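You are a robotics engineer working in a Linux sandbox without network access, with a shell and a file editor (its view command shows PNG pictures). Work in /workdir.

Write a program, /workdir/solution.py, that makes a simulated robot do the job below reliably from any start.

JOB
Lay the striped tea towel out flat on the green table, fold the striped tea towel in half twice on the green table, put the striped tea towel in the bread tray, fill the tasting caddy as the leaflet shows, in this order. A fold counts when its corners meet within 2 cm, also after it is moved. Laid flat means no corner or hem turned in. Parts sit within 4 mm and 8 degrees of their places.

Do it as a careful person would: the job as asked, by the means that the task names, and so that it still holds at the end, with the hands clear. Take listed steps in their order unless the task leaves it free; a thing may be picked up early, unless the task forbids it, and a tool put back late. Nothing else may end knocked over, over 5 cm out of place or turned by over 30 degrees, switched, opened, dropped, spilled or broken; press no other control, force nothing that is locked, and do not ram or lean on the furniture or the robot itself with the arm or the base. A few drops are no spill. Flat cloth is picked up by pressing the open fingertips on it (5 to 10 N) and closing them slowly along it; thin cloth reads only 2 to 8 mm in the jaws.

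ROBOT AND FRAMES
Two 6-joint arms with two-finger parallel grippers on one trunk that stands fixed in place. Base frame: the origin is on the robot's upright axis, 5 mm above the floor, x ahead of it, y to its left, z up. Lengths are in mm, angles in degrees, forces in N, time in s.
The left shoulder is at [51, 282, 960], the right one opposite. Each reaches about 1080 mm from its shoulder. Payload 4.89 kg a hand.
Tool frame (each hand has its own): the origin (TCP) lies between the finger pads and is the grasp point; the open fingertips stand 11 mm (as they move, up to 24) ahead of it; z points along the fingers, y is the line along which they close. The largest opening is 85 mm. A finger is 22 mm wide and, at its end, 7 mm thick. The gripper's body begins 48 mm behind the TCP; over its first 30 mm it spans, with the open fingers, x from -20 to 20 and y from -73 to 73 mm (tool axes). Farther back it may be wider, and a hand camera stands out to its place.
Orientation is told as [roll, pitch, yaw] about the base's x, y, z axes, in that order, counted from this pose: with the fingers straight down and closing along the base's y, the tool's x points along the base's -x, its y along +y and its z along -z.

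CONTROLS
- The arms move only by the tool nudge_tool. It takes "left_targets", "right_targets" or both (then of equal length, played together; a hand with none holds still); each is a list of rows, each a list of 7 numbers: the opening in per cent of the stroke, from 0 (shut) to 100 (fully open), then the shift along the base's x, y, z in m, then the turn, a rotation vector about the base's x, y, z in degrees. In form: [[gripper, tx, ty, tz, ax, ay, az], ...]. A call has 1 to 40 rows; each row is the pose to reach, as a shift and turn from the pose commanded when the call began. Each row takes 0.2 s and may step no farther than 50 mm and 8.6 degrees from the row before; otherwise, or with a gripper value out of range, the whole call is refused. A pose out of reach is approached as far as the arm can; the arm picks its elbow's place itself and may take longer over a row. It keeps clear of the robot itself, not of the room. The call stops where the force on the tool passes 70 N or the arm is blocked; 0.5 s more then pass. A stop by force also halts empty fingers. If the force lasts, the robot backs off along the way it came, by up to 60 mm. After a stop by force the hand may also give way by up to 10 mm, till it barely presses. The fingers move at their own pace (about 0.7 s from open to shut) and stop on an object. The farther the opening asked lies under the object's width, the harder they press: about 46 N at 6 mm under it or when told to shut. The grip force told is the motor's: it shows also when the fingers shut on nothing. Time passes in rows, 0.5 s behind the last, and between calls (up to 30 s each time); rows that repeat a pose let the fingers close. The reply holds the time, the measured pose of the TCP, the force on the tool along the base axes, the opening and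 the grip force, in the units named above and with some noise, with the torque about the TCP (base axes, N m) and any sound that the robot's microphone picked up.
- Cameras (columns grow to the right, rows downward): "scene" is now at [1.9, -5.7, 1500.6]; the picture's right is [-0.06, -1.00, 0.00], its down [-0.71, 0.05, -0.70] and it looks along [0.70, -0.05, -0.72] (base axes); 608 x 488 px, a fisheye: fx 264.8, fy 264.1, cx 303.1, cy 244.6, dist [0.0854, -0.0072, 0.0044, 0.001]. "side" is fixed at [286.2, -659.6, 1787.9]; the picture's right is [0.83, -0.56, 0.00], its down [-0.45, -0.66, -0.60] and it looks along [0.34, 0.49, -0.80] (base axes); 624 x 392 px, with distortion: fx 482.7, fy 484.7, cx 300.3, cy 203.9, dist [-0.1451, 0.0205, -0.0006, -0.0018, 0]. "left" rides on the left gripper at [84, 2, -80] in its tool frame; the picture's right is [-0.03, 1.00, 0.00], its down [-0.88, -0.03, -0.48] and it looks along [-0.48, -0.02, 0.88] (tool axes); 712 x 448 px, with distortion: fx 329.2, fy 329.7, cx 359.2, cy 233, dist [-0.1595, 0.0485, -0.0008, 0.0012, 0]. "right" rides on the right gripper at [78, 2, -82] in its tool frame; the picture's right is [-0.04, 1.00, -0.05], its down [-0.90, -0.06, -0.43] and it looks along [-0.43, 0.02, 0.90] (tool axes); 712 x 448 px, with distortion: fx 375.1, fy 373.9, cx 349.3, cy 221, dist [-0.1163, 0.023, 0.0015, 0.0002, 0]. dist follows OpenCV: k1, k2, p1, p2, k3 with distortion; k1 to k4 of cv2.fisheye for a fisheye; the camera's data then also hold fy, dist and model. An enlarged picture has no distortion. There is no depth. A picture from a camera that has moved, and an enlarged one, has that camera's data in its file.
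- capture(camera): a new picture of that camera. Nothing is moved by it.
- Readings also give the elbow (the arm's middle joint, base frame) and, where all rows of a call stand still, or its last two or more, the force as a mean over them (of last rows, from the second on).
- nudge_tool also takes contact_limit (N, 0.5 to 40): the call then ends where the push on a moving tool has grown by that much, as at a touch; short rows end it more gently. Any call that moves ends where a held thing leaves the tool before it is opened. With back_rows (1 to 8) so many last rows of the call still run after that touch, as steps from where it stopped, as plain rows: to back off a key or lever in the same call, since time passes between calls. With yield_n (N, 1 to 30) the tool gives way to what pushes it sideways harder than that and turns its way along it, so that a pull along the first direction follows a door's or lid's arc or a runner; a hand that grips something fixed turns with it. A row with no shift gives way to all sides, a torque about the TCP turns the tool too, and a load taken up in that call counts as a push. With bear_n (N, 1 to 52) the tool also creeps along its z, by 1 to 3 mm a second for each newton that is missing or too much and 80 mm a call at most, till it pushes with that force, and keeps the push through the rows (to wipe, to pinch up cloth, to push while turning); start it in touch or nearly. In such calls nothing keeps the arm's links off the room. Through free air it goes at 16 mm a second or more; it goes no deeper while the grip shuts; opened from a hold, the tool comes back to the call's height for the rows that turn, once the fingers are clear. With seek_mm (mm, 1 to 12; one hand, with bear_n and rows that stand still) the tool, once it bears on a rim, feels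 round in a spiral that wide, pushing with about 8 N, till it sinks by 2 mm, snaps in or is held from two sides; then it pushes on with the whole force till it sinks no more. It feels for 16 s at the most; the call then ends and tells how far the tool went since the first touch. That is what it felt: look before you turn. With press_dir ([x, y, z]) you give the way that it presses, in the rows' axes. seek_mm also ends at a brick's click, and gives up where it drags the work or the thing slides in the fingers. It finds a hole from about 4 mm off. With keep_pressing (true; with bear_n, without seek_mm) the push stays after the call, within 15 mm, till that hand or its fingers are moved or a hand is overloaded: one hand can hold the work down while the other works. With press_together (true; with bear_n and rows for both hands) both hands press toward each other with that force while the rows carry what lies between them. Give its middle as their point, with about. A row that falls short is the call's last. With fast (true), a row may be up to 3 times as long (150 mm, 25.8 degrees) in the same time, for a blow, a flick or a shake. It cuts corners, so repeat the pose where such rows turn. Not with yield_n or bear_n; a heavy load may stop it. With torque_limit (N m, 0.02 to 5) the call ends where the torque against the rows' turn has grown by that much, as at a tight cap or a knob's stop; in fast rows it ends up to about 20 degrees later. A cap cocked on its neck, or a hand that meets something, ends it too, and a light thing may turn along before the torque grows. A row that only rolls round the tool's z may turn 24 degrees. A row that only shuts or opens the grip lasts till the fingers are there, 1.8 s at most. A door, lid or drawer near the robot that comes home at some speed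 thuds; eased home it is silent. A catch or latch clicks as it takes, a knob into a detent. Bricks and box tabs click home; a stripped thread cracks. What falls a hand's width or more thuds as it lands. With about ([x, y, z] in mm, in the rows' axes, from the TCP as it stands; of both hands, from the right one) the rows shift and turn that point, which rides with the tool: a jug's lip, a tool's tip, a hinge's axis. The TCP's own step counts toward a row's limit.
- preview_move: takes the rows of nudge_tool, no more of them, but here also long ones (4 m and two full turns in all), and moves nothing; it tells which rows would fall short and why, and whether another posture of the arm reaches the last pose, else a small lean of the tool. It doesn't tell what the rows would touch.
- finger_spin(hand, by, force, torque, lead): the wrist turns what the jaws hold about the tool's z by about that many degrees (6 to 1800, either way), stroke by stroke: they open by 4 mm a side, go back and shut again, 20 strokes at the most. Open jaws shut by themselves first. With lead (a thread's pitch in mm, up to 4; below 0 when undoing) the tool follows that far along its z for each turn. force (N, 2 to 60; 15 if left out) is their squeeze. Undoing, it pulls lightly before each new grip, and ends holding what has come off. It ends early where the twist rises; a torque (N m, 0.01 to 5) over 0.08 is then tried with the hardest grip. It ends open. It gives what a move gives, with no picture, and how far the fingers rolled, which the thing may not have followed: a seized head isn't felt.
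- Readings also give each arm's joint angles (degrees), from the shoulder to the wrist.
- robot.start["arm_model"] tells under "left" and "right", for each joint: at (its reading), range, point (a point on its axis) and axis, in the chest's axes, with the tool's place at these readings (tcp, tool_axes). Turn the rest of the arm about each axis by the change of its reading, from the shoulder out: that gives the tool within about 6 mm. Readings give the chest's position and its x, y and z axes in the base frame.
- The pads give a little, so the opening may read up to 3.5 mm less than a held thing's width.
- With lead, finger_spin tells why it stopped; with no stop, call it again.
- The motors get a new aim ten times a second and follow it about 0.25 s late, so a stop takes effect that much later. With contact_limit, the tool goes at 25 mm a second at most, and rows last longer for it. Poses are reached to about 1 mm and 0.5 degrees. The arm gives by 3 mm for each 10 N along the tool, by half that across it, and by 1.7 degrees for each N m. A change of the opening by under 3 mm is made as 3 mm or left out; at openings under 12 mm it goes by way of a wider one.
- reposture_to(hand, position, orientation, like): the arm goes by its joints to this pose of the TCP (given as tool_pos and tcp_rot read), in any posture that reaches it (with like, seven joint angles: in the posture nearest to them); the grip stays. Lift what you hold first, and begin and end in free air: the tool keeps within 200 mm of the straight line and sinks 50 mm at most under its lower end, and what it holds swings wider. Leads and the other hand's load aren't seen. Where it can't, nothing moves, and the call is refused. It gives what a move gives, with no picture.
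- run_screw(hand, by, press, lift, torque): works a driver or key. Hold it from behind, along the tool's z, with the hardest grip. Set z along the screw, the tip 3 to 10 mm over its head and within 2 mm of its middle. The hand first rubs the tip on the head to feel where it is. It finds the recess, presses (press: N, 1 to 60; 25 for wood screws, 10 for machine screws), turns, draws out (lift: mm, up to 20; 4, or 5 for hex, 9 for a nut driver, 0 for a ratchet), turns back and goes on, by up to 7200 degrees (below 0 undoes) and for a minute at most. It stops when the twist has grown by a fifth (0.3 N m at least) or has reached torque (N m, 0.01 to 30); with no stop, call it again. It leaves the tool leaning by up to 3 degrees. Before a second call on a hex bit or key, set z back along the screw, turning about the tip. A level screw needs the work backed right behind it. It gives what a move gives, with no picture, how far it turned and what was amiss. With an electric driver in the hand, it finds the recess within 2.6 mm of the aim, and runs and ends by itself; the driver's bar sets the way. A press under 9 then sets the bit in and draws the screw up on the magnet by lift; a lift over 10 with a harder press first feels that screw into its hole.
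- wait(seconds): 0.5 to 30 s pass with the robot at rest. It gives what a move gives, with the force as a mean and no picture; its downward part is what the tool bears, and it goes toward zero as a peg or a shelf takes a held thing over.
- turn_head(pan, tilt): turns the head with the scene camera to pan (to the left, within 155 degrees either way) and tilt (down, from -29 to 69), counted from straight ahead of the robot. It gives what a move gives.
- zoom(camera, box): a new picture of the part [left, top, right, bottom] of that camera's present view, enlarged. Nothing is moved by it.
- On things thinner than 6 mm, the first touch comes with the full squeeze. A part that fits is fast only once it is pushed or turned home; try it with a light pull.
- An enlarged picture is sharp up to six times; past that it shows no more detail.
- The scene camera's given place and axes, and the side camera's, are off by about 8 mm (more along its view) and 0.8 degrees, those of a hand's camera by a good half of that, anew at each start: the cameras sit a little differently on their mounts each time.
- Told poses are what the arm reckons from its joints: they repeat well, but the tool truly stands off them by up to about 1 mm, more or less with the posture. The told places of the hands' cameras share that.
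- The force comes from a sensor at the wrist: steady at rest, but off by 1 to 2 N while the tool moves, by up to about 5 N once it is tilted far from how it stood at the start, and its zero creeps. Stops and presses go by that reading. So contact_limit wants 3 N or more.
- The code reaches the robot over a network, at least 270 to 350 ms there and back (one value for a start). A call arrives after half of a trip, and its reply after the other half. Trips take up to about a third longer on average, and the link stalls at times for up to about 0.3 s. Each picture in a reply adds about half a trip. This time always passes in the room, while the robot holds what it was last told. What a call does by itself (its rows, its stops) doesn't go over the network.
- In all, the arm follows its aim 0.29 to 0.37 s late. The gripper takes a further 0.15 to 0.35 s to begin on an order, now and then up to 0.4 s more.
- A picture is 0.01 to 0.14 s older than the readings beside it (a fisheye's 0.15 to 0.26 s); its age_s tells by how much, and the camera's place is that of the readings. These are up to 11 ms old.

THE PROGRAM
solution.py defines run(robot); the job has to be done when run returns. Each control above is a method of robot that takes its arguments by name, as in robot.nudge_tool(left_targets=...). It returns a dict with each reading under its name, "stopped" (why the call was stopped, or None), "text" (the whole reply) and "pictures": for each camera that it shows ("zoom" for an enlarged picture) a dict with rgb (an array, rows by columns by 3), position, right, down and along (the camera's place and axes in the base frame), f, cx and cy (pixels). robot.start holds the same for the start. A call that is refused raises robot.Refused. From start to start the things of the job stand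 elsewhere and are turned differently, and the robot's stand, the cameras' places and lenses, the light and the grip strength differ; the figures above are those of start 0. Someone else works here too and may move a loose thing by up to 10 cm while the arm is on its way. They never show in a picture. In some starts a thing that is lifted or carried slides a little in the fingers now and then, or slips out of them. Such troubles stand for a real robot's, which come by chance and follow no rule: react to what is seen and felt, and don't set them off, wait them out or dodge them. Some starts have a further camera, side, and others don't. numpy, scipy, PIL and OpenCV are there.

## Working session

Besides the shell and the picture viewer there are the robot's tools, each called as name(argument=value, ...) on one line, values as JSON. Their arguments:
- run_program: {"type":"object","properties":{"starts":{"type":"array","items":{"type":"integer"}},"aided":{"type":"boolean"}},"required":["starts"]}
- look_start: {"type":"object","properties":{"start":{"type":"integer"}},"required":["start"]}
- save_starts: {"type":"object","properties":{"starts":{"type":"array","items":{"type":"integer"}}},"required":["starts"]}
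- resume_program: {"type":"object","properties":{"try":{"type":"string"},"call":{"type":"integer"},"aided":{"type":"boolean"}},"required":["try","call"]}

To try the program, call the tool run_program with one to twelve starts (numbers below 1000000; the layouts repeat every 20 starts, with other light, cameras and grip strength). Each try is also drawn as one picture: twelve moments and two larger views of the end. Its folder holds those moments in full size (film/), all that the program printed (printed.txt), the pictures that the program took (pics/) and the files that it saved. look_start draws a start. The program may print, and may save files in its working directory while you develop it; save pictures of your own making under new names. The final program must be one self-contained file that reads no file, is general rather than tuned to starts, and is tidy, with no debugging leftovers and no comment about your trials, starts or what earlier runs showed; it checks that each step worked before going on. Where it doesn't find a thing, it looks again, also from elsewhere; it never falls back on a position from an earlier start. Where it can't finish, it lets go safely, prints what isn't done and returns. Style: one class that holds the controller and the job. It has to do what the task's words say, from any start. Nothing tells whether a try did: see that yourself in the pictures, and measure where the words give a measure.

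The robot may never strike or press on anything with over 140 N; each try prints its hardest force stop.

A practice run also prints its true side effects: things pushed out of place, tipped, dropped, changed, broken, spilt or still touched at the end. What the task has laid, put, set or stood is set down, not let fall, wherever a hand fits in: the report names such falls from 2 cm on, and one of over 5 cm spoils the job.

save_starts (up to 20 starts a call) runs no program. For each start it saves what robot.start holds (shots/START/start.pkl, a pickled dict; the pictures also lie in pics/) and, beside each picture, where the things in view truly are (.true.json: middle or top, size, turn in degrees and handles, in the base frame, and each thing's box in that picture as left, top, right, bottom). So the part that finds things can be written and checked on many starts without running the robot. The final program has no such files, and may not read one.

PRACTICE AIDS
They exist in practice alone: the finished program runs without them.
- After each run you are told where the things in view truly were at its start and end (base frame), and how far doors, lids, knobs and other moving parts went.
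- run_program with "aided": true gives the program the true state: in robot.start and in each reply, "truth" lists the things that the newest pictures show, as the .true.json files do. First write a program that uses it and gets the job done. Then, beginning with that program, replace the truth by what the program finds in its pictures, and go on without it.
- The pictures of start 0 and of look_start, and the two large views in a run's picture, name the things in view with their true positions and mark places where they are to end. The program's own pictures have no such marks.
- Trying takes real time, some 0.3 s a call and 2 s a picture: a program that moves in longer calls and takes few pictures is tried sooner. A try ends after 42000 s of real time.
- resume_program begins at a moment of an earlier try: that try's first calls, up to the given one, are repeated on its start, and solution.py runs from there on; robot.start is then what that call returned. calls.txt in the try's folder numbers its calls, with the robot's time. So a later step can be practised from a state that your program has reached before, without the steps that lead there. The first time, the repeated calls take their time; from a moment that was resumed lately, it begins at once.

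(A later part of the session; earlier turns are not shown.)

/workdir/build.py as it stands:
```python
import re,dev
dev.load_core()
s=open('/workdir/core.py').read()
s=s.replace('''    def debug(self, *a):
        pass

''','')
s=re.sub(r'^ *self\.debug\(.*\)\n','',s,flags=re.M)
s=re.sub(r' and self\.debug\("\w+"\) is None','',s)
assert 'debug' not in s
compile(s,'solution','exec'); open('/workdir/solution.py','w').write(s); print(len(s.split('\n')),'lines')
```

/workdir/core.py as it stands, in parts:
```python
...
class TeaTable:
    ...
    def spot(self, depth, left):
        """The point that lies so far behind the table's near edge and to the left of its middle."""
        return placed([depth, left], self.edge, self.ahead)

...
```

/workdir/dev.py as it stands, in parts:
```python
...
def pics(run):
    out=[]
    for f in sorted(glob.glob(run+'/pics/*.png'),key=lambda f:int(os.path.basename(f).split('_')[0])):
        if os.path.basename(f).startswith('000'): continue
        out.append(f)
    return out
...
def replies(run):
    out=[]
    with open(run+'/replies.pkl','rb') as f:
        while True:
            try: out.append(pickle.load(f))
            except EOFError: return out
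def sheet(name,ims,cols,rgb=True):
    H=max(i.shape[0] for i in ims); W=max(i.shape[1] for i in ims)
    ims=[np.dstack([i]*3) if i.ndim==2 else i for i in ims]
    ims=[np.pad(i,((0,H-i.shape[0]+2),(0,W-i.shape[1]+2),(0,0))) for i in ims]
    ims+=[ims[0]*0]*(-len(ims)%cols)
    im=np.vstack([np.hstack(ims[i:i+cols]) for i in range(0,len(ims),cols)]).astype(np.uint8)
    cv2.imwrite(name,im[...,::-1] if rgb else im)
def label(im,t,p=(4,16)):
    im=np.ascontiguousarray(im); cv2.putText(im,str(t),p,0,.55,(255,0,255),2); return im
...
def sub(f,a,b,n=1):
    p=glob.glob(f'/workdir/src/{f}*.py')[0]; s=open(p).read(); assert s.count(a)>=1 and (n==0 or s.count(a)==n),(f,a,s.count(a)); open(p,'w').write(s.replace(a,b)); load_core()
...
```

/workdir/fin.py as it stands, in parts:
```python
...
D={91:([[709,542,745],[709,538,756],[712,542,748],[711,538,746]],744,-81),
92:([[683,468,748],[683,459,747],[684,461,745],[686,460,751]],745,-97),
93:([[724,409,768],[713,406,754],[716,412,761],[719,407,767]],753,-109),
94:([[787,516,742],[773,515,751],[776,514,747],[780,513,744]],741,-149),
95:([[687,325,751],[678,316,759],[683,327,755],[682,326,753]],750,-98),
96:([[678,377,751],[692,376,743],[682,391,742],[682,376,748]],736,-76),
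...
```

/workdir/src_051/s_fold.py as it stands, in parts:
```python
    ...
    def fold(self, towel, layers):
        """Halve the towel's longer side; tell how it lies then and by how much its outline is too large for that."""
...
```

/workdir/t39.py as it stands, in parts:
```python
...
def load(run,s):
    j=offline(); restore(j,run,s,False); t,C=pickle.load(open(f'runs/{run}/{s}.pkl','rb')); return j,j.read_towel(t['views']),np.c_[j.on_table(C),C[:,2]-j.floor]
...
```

View /workdir/v/a.png

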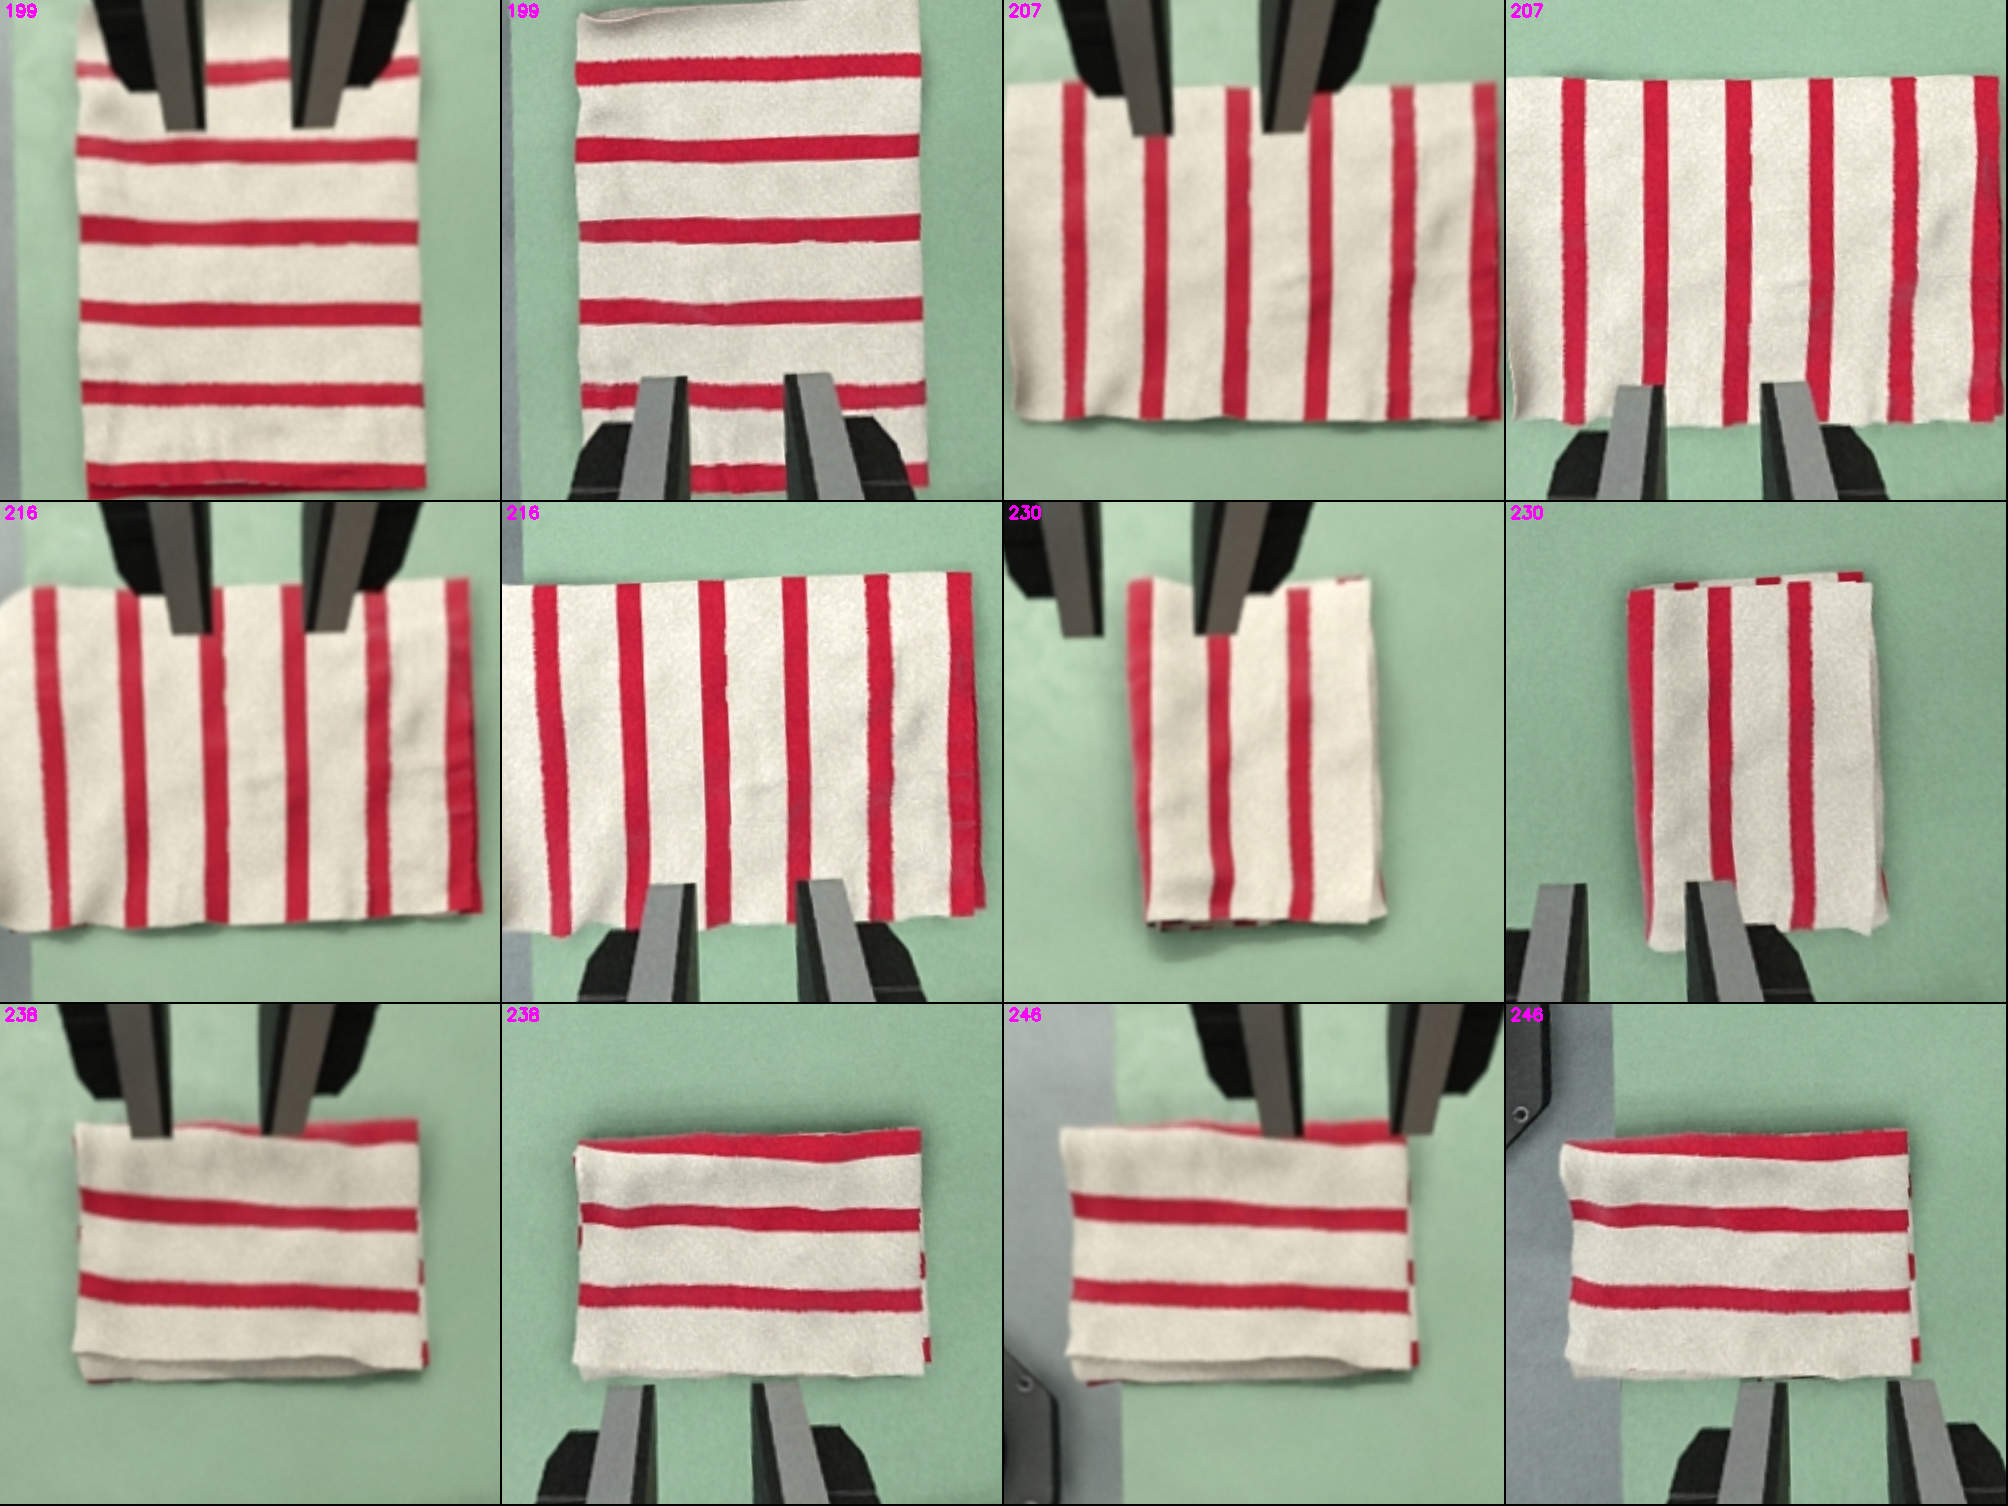

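```bash
cd /workdir && for f in final_066.py final_074.py; do sed -n '/def turn_over/,/let_go/p' $f; done; cat > lay2.py <<'EOF'
"""final corner offsets in packet frame from aided logs"""
import sys,glob,numpy as np,pickle
rows=[]
for d in sorted(sum((glob.glob('runs/'+a+'*') for a in sys.argv[1:]),[])):
    try: L=open(d+'/log.txt').read().split('\n')
    except: continue
    flat=None;res=None
    for l in L:
        if ' TRUE ' in l: C=np.array(eval(l.split('TRUE')[1].split('open')[0]),float)
        if l.startswith('TC top') and np.linalg.norm(C[0]-C[3])>300: flat=C
        if l.startswith('DBG up'):
            R=[1,2] if flat[1,1]<flat[0,1] else [0,3]; near=flat[R,0].argmin(); rn,rf=R[near],R[1-near]; ids=[rf^1,rn^1,rn,rf]; res=[]
        if l.startswith('DBG folded') and np.linalg.norm(C[0]-C[1])<100:
            P=C[ids]-C[ids[0]]; res.append(np.c_[P[:,0],P[:,1],P[:,2]][1:])
        if l.startswith('DBG tray') and res:
            for n,k,r in __import__('dev').replies(d):
                T=[t for t in r.get('truth') or [] if t['name']=='bread tray' and 'top' in t]
                if T: a=T[0].get('yaw')
            t=np.radians((a+180)%180-90); P=C[ids]-C[ids[0]]
            res.append(np.c_[P[:,:2]@[-np.sin(t),np.cos(t)],-P[:,:2]@[np.cos(t),np.sin(t)],P[:,2]][1:])
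    if res: print(d[5:],*[r.round().astype(int).tolist() for r in res]); rows.append((d,res))
pickle.dump(rows,open('lay2.pkl','wb'))
EOF
python3 lay2.py 058 059 073
```

```text
    def turn_over(self, towel):
        """Take the near end of the once folded towel and lay it, in a slack arc, on the far end."""
        tracks, ends, ahead = {}, {}, heading(self.ahead)
        nears, fars = self.take_end(towel, {"left": 0.12, "right": 0.88}, OVERHANG)
        aside = (fars - nears)[:, 1] @ [0.7, 0.3] + 5
        for hand, near, far in zip(HANDS, nears[:, 0], fars[:, 0]):
            start = self.hold(hand)
            depth, left = self.on_table(start)
            ends[hand] = np.r_[self.spot(far - (depth - near), left + aside), 9, start[3], -EDGE_LEAN * ahead]
            tracks[hand] = [raised(start + share * (ends[hand] - start), rise * (far - near))
                            for share, rise in ((0.15, 0.17), (0.5, 0.35), (0.85, 0.17))]
        self.lead(tracks, speed=70, settle=1)
        slid = self.hem_shift(self.look("left"), *(self.spot(*far) for far in fars))
        self.lead({hand: [end + [*slid * ahead, 0, 0, 0, 0]] for hand, end in ends.items()}, speed=70, settle=1)
        self.let_go(HANDS, 22.0)
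    def turn_over(self, towel):
        """Take the near end of the once folded towel and lay it, in a slack arc, on the far end."""
        tracks, ends, ahead = {}, {}, heading(self.ahead)
        nears, fars = self.take_end(towel, {"left": 0.12, "right": 0.88}, OVERHANG)
        aside = (fars - nears)[:, 1] @ [0.7, 0.3] + 5
        for hand, near, far in zip(HANDS, nears[:, 0], fars[:, 0]):
            start = self.hold(hand)
            depth, left = self.on_table(start)
            ends[hand] = np.r_[self.spot(far - (depth - near), left + aside), 9, start[3], -EDGE_LEAN * ahead]
            tracks[hand] = [raised(start + share * (ends[hand] - start), rise * (far - near))
                            for share, rise in ((0.15, 0.17), (0.5, 0.35), (0.85, 0.17))]
        self.lead(tracks, speed=70, settle=1)
        slid = self.hem_shift(self.look("left"), *(self.spot(*far) for far in fars))
        self.lead({hand: [end + [*slid * ahead, 0, 0, 0, 0]] for hand, end in ends.items()}, speed=70, settle=1)
        self.let_go(HANDS, 22.0)
058_start61 [[9, 2, 7], [9, -1, 13], [4, 2, 13]] [[5, 3, 7], [6, -1, 14], [2, 4, 15]]
058_start62 [[0, -9, 2], [-9, 2, 4], [-12, -3, 14]] [[1, -6, 1], [-9, 3, 4], [-12, -3, 14]]
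058_start63 [[-3, -2, 3], [-4, -5, 4], [-13, -5, 7]] [[-1, 0, 3], [-4, -2, 5], [-12, -3, 7]]
058_start64 [[-2, 1, 1], [-22, 5, -7], [-23, 7, 13]] [[-3, 2, 0], [-19, 4, -6], [-24, 7, 8]]
058_start65 [[-1, -1, 0], [-11, 13, -4], [-12, 13, -2]] [[1, 0, 3], [-12, 15, -2], [-15, 14, 0]]
058_start66 [[10, -1, 3], [11, 0, 7], [7, 3, 8]] [[7, 1, 4], [7, -1, 7], [3, 3, 8]]
058_start67 [[-5, -22, 15], [-17, 8, 8], [-17, 6, 11]] [[0, -20, 16], [-18, 8, 9], [-20, 7, 10]]
058_start68 [[-2, -1, 2], [-1, -11, 6], [-11, -8, 5]] [[-2, 2, 4], [-2, -6, 8], [-12, -3, 7]]
058_start70 [[-3, -2, 2], [-12, -1, 6], [-16, -2, 13]] [[-1, 1, 2], [-10, -1, 3], [-15, -3, 13]]
059_start71 [[2, 2, 2], [8, -1, 5], [2, 1, 5]] [[1, 3, 3], [6, -2, 5], [0, 0, 5]]
059_start72 [[0, 2, 2], [-5, -7, 10], [-5, 2, 15]] [[-1, 2, 3], [-6, -8, 10], [-6, 3, 11]]
059_start73 [[-1, -4, 3], [3, -6, 5], [2, -4, 7]] [[-1, -2, 3], [4, -3, 4], [0, -3, 6]]
059_start74 [[5, -1, 1], [4, -3, 11], [7, 0, 15]] [[2, 1, 2], [1, -2, 11], [3, 1, 14]]
059_start75 [[2, -3, 1], [-2, -5, 9], [-2, -2, 12]] [[3, -2, 1], [-2, -3, 5], [-2, -1, 8]]
059_start76 [[1, -2, 1], [7, -4, 6], [1, -2, 7]] [[1, 0, 1], [6, -4, 5], [1, -3, 7]]
059_start77 [[5, 2, 2], [6, -2, 10], [1, -3, 9]] [[3, 3, 2], [6, -2, 11], [3, -4, 10]]
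059_start78 [[7, -1, 1], [11, -4, 7], [12, -3, 12]] [[5, 4, 2], [11, 1, 5], [11, 2, 8]]
059_start79 [[-6, 1, 2], [-1, 5, 4], [-5, -1, 22]] [[-5, 1, 2], [1, 4, 3], [-5, 0, 23]]
059_start80 [[1, 0, 4], [7, -7, 5], [9, -2, 8]] [[0, 1, 4], [8, -4, 6], [7, -1, 8]]
059_start87 [[1, 1, 3], [-1, -4, 14], [-2, -2, 17]] [[0, 4, 2], [1, -1, 11], [-1, 1, 12]]
059_start89 [[-6, -3, 3], [-1, 4, 5], [-9, 3, 12]] [[-6, -2, 3], [-1, 3, 6], [-10, 3, 10]]
073_start103 [[-2, -2, 1], [0, 2, 3], [-8, 1, 17]] [[-1, -2, 2], [-3, 2, 5], [-12, 2, 18]]
073_start104 [[4, -2, 4], [3, 4, 6], [2, 6, 7]] [[2, -1, 4], [0, 3, 6], [0, 4, 8]]
073_start105 [[9, -3, 3], [0, 2, 4], [6, 4, 6]] [[9, -1, 3], [2, 2, 4], [4, 5, 6]]
073_start106 [[6, -3, 3], [-4, 0, 5], [1, 2, 7]] [[7, -2, 1], [-4, 1, 3], [-1, 3, 5]]
073_start107 [[-4, -2, 2], [-2, 1, 6], [-12, 1, 17]] [[-3, -1, 2], [-2, 1, 7], [-14, 0, 19]]
073_start108 [[3, -1, 1], [1, -3, 4], [-8, -4, 6]] [[3, -1, 1], [-1, -2, 4], [-10, -2, 8]]
073_start109 [[1, -1, 1], [5, -3, 2], [3, 0, 3]] [[2, 1, 1], [4, 0, 3], [1, 2, 4]]
073_start110 [[-1, 1, 4], [-1, 1, 10], [-3, 6, 11]] [[0, 1, 4], [-2, -1, 10], [-5, 4, 12]]
073_start111 [[6, 2, 1], [-2, 5, 3], [-1, 2, 5]] [[7, 1, 1], [-1, 4, 3], [0, 1, 5]]
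073_start112 [[9, -1, 0], [12, -1, 9], [9, 0, 10]] [[8, 1, 0], [11, 0, 8], [7, 1, 11]]
073_start58 [[-3, 0, 1], [-11, 1, 0], [-9, -2, 33]] [[-40, -37, 2], [34, 82, 0], [11, 63, 13]]
073_start99 [[-4, 0, 2], [-3, 1, 4], [-14, 2, 11]] [[-3, 4, 1], [-2, 3, 3], [-14, 9, 15]]
```

```bash
cd /workdir && python3 - <<'EOF'
import pickle,numpy as np,itertools
from fin import D
rows=pickle.load(open('lay2.pkl','rb'))
S=[(d[5:],np.vstack([[0,0,0],r[-1]])) for d,r in rows if not d.startswith('runs/058') and 'start58' not in d]
D.update({126:([[639.0, 388.0, 748.0], [641.0, 389.0, 743.0], [639.0, 391.0, 745.0], [641.0, 387.0, 746.0]],742,-92),
130:([[792.0, 375.0, 745.0], [790.0, 367.0, 757.0], [793.0, 377.0, 748.0], [791.0, 373.0, 746.0]],743,-99),
132:([[688.0, 476.0, 745.0], [681.0, 468.0, 759.0], [681.0, 476.0, 752.0], [685.0, 472.0, 749.0]],745,-97),
133:([[724.0, 412.0, 754.0], [713.0, 396.0, 763.0], [724.0, 410.0, 762.0], [721.0, 402.0, 759.0]],753,-109)})
for k,(C,z,a) in D.items():
    C=np.array(C,float); t=np.radians(a+90); o=np.argsort(C[:,2]); b=o[0]; ids=[b,3-b,(3-b)^1,b^1]; P=C[ids]-C[b]
    S.append((k,np.c_[P[:,:2]@[-np.sin(t),np.cos(t)],-P[:,:2]@[np.cos(t),np.sin(t)],P[:,2]]))
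A=np.array([s for _,s in S]); print(len(A),A.mean(0).round(1),A.std(0).round(1))
for dl in (0,-2):
  for b in range(-2,9):
    B=A.copy(); B[:,2:,0]+=b; B[:,2:,1]+=dl
    m=np.linalg.norm(B[:,:,None]-B[:,None],axis=-1).max((1,2)); m2=np.linalg.norm((B[:,:,None]-B[:,None])[...,:2],axis=-1).max((1,2))
    print(dl,b,m.mean().round(1),np.sort(m)[-8:].round(1),'2d',m2.mean().round(1),np.sort(m2)[-4:].round(1))
EOF
```

```text
38 [[ 0.   0.   0. ]
 [ 0.2  0.3  2.3]
 [ 0.1  0.4  6.1]
 [-3.3  1.6 10.1]] [[0.  0.  0. ]
 [5.3 2.3 1.4]
 [5.2 3.7 2.8]
 [6.8 3.5 4.5]]
0 -2 14.5 [18.7 18.8 20.2 22.8 23.2 23.5 24.2 24.9] 2d 10.5 [18.  18.1 18.2 21.4]
0 -1 14.2 [18.1 18.1 19.7 22.2 22.3 22.9 23.9 24.2] 2d 10.1 [17.2 17.3 18.  20.4]
0 0 13.9 [18.1 18.1 19.3 21.4 21.7 22.2 23.6 23.6] 2d 9.8 [16.3 16.4 18.  19.4]
0 1 13.8 [18.1 18.4 19.  20.5 21.1 21.6 23.  23.4] 2d 9.7 [15.4 15.6 18.  18.5]
0 2 13.7 [18.1 18.7 18.9 19.7 20.7 21.  22.5 23.2] 2d 9.7 [14.4 14.7 17.8 18. ]
0 3 13.8 [18.1 18.4 18.8 19.3 20.2 20.5 22.  23.1] 2d 9.9 [14.  14.1 17.8 18. ]
0 4 13.8 [18.  18.1 18.2 19.8 19.8 20.  21.5 23. ] 2d 10.2 [15.  15.1 17.8 18. ]
0 5 14.0 [18.  18.1 18.2 19.4 19.5 20.4 21.  23. ] 2d 10.6 [16.  16.1 17.8 18. ]
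0 6 14.3 [18.7 18.8 18.9 19.  19.1 20.6 21.  23. ] 2d 11.1 [17.  17.1 17.8 18. ]
0 7 14.7 [18.6 18.8 19.3 19.7 19.8 20.3 21.6 23.1] 2d 11.7 [17.8 18.  18.  18.1]
0 8 15.1 [18.3 18.5 19.9 19.9 20.7 20.7 22.2 23.1] 2d 12.3 [17.8 18.2 19.  19.1]
-2 -2 14.5 [18.6 19.6 19.7 22.7 22.8 22.9 24.2 24.9] 2d 10.7 [17.6 17.8 18.  21. ]
-2 -1 14.2 [18.9 18.9 19.2 21.9 22.1 22.2 23.9 24.3] 2d 10.2 [16.6 17.  18.  20. ]
-2 0 13.9 [18.2 18.8 19.2 21.  21.5 21.6 23.7 23.7] 2d 10.0 [15.7 16.2 18.  19. ]
-2 1 13.8 [18.1 18.5 19.5 20.1 20.9 21.  23.1 23.5] 2d 9.8 [14.7 15.4 18.  18. ]
-2 2 13.7 [18.1 18.2 19.2 19.9 20.3 20.5 22.6 23.3] 2d 9.8 [14.2 14.7 17.8 18. ]
-2 3 13.7 [17.9 18.1 18.4 19.7 20.1 20.4 22.1 23.2] 2d 10.0 [14.1 14.8 17.8 18. ]
-2 4 13.8 [17.7 17.8 18.1 19.2 19.7 20.9 21.6 23.1] 2d 10.2 [15.1 15.5 17.8 18. ]
-2 5 14.0 [17.9 18.  18.1 18.7 19.3 21.1 21.4 23.1] 2d 10.6 [16.1 16.2 17.8 18. ]
-2 6 14.3 [18.1 18.2 18.8 18.9 18.9 20.7 21.9 23.1] 2d 11.1 [17.  17.1 17.8 18. ]
-2 7 14.6 [17.8 18.1 18.7 19.7 19.8 20.4 22.5 23.1] 2d 11.7 [17.8 18.  18.  18.1]
-2 8 15.0 [18.1 18.4 18.6 20.  20.6 20.7 23.1 23.2] 2d 12.3 [18.  18.4 19.  19.1]
```

```bash
cd /workdir && python3 - <<'EOF'
from dev import *
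sub('s_fold','''        """Take the near end of the once folded towel and lay it, in a slack arc, on the far end."""''','''        """Take the near end of the once folded towel and lay it, in a slack arc, on the far end.

        The hands go a little beyond that, since the outer layer has the longer way round the fold.
        """''')
sub('s_fold','self.spot(far - (depth - near), left + aside)','self.spot(far + 4 - (depth - near), left + aside)')
ims=[]
for s in (124,125,128,129,131,134,135,136):
    fs=pics(f'runs/083_start{s}'); R=[f for f in fs if 'right' in f or 'left' in f][-6:]
    print(s,len(fs),[os.path.basename(f)[:-4] for f in fs[-3:]],time.strftime('%H:%M:%S',time.gmtime(os.path.getmtime(fs[-1]))))
    ims+=[label(cv2.resize(cv2.imread(f),(320,200),interpolation=cv2.INTER_AREA),f'{s}:'+os.path.basename(f)[:-4]) for f in R]
sheet('v/a.png',ims,6,False)
EOF
```

```text
124 62 ['286_left', '287_right', '289_left'] 00:00:00
125 73 ['320_right', '329_right', '333_right'] 00:00:00
128 84 ['372_right', '374_right', '378_right'] 00:00:00
129 85 ['360_left', '366_left', '367_right'] 00:00:00
131 118 ['448_right', '450_right', '454_right'] 00:00:00
134 54 ['263_right', '280_left', '281_right'] 00:00:00
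135 66 ['313_right', '321_left', '322_right'] 00:00:00
136 53 ['278_right', '295_left', '296_right'] 00:00:00
```

View /workdir/v/a.png

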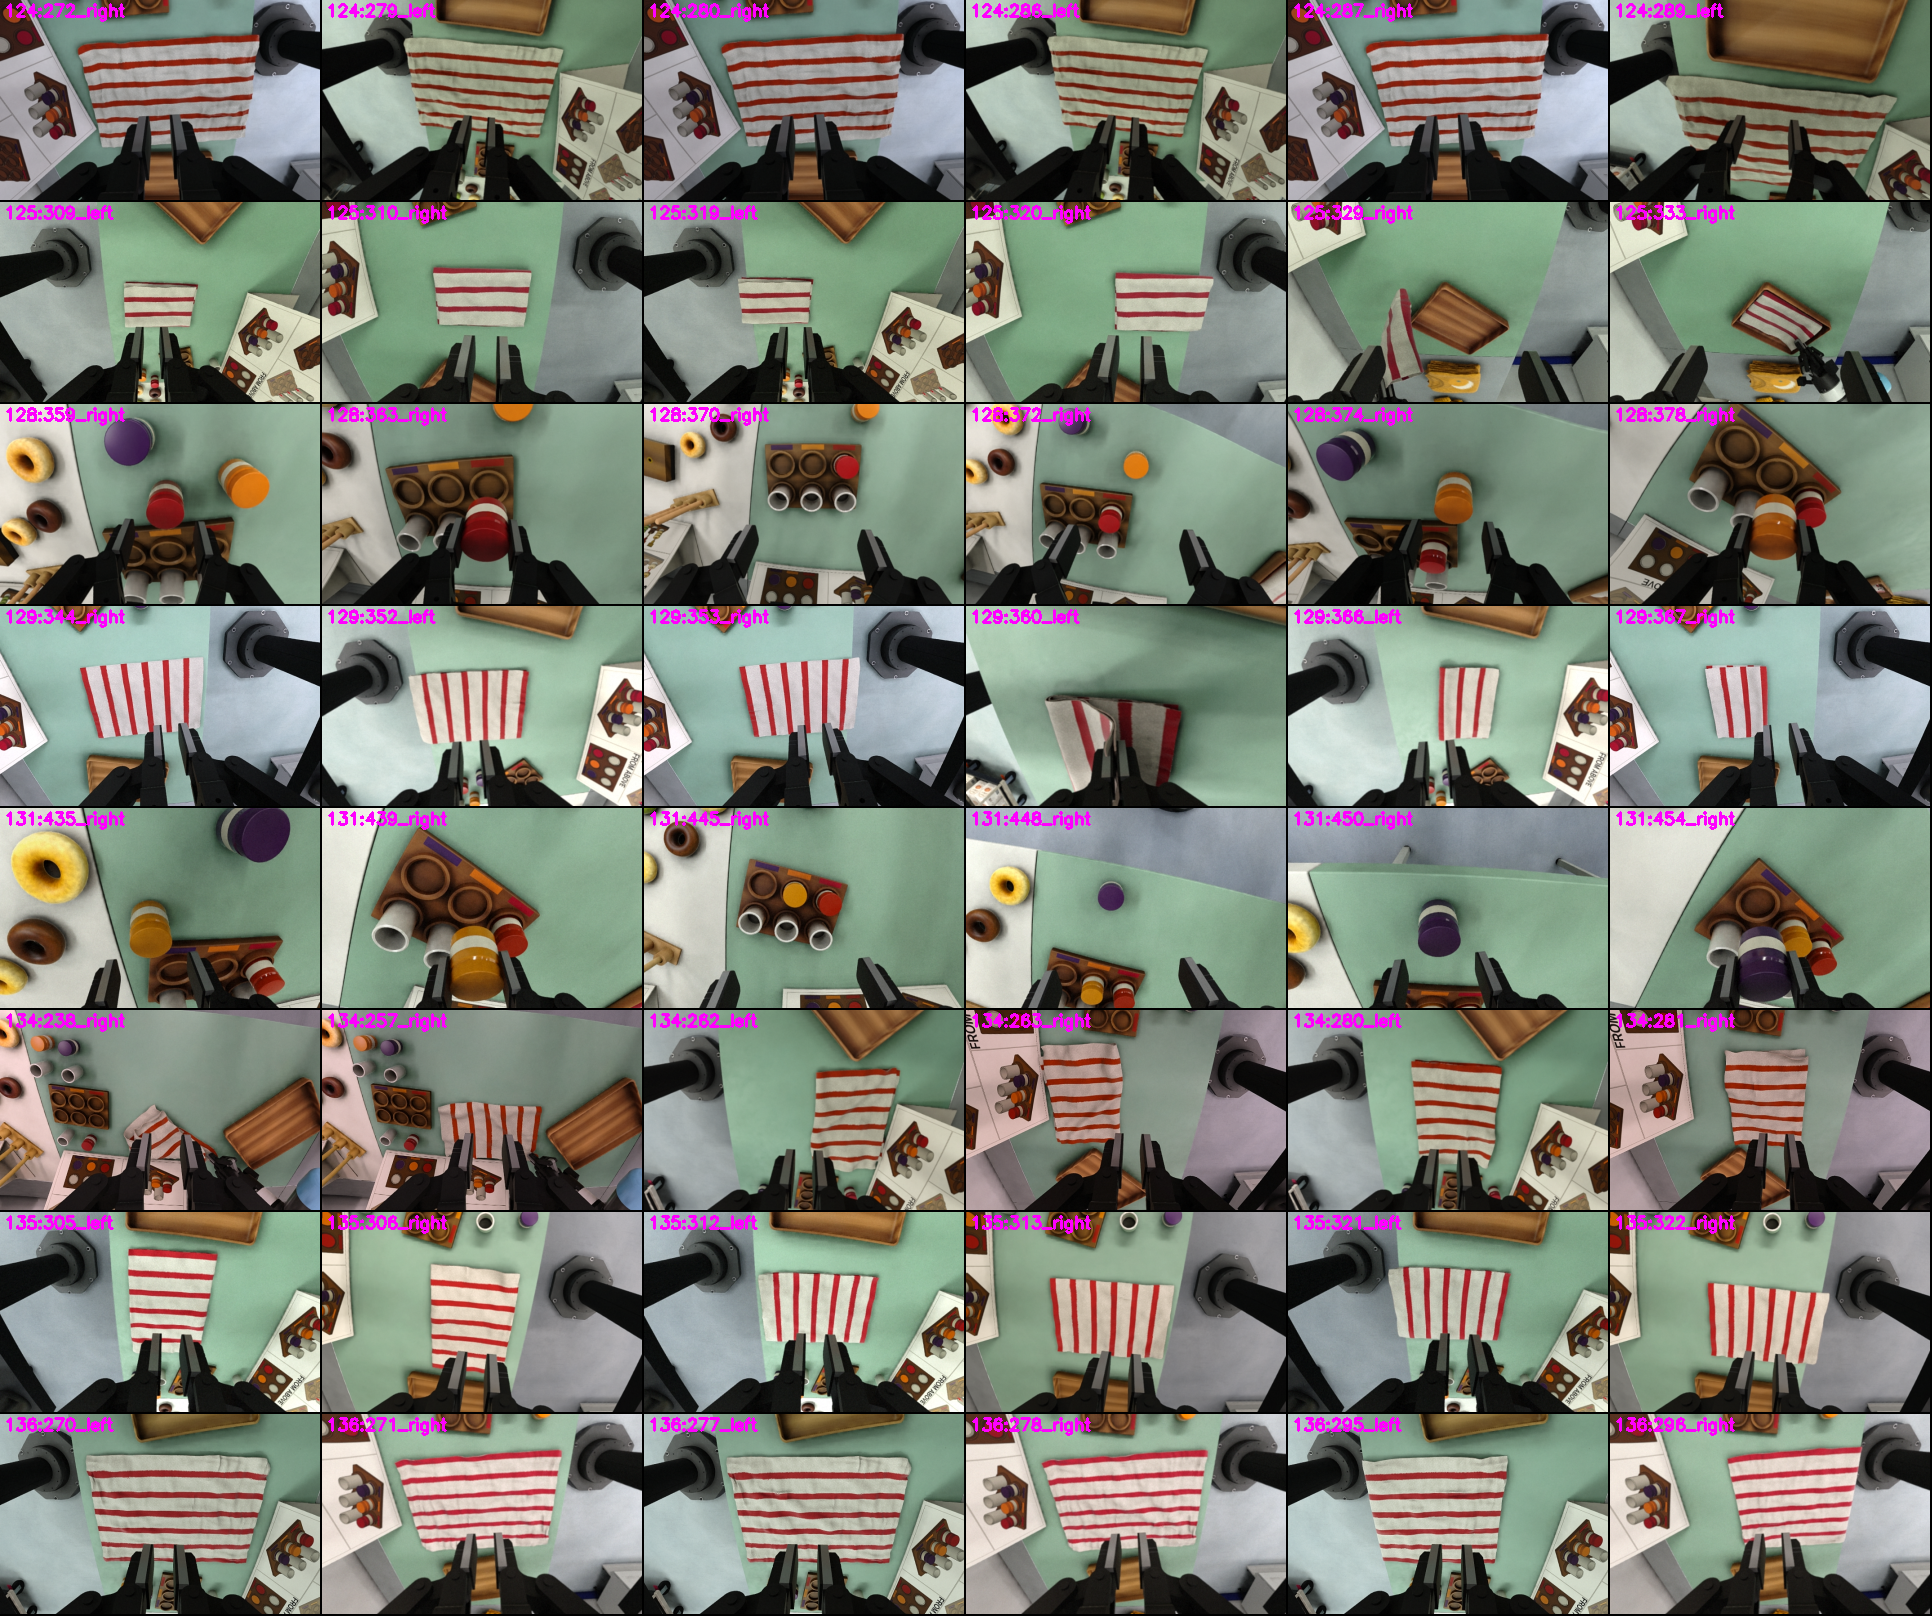

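```bash
cd /workdir && python3 dev.py && python3 build.py && python3 lint.py solution.py | grep -v "unused local"; cp solution.py final_084.py; rm -rf src_084; cp -r src src_084; diff final_083.py final_084.py
```

```text
2288 lines
unused globals {'run'}
missing set() unused {'work', '__init__'}
long []
2062c2062,2065
<         """Take the near end of the once folded towel and lay it, in a slack arc, on the far end."""
---
>         """Take the near end of the once folded towel and lay it, in a slack arc, on the far end.
> 
>         The hands go a little beyond that, since the outer layer has the longer way round the fold.
>         """
2069c2072
<             ends[hand] = np.r_[self.spot(far - (depth - near), left + aside), 9, start[3], -EDGE_LEAN * ahead]
---
>             ends[hand] = np.r_[self.spot(far + 4 - (depth - near), left + aside), 9, start[3], -EDGE_LEAN * ahead]
```

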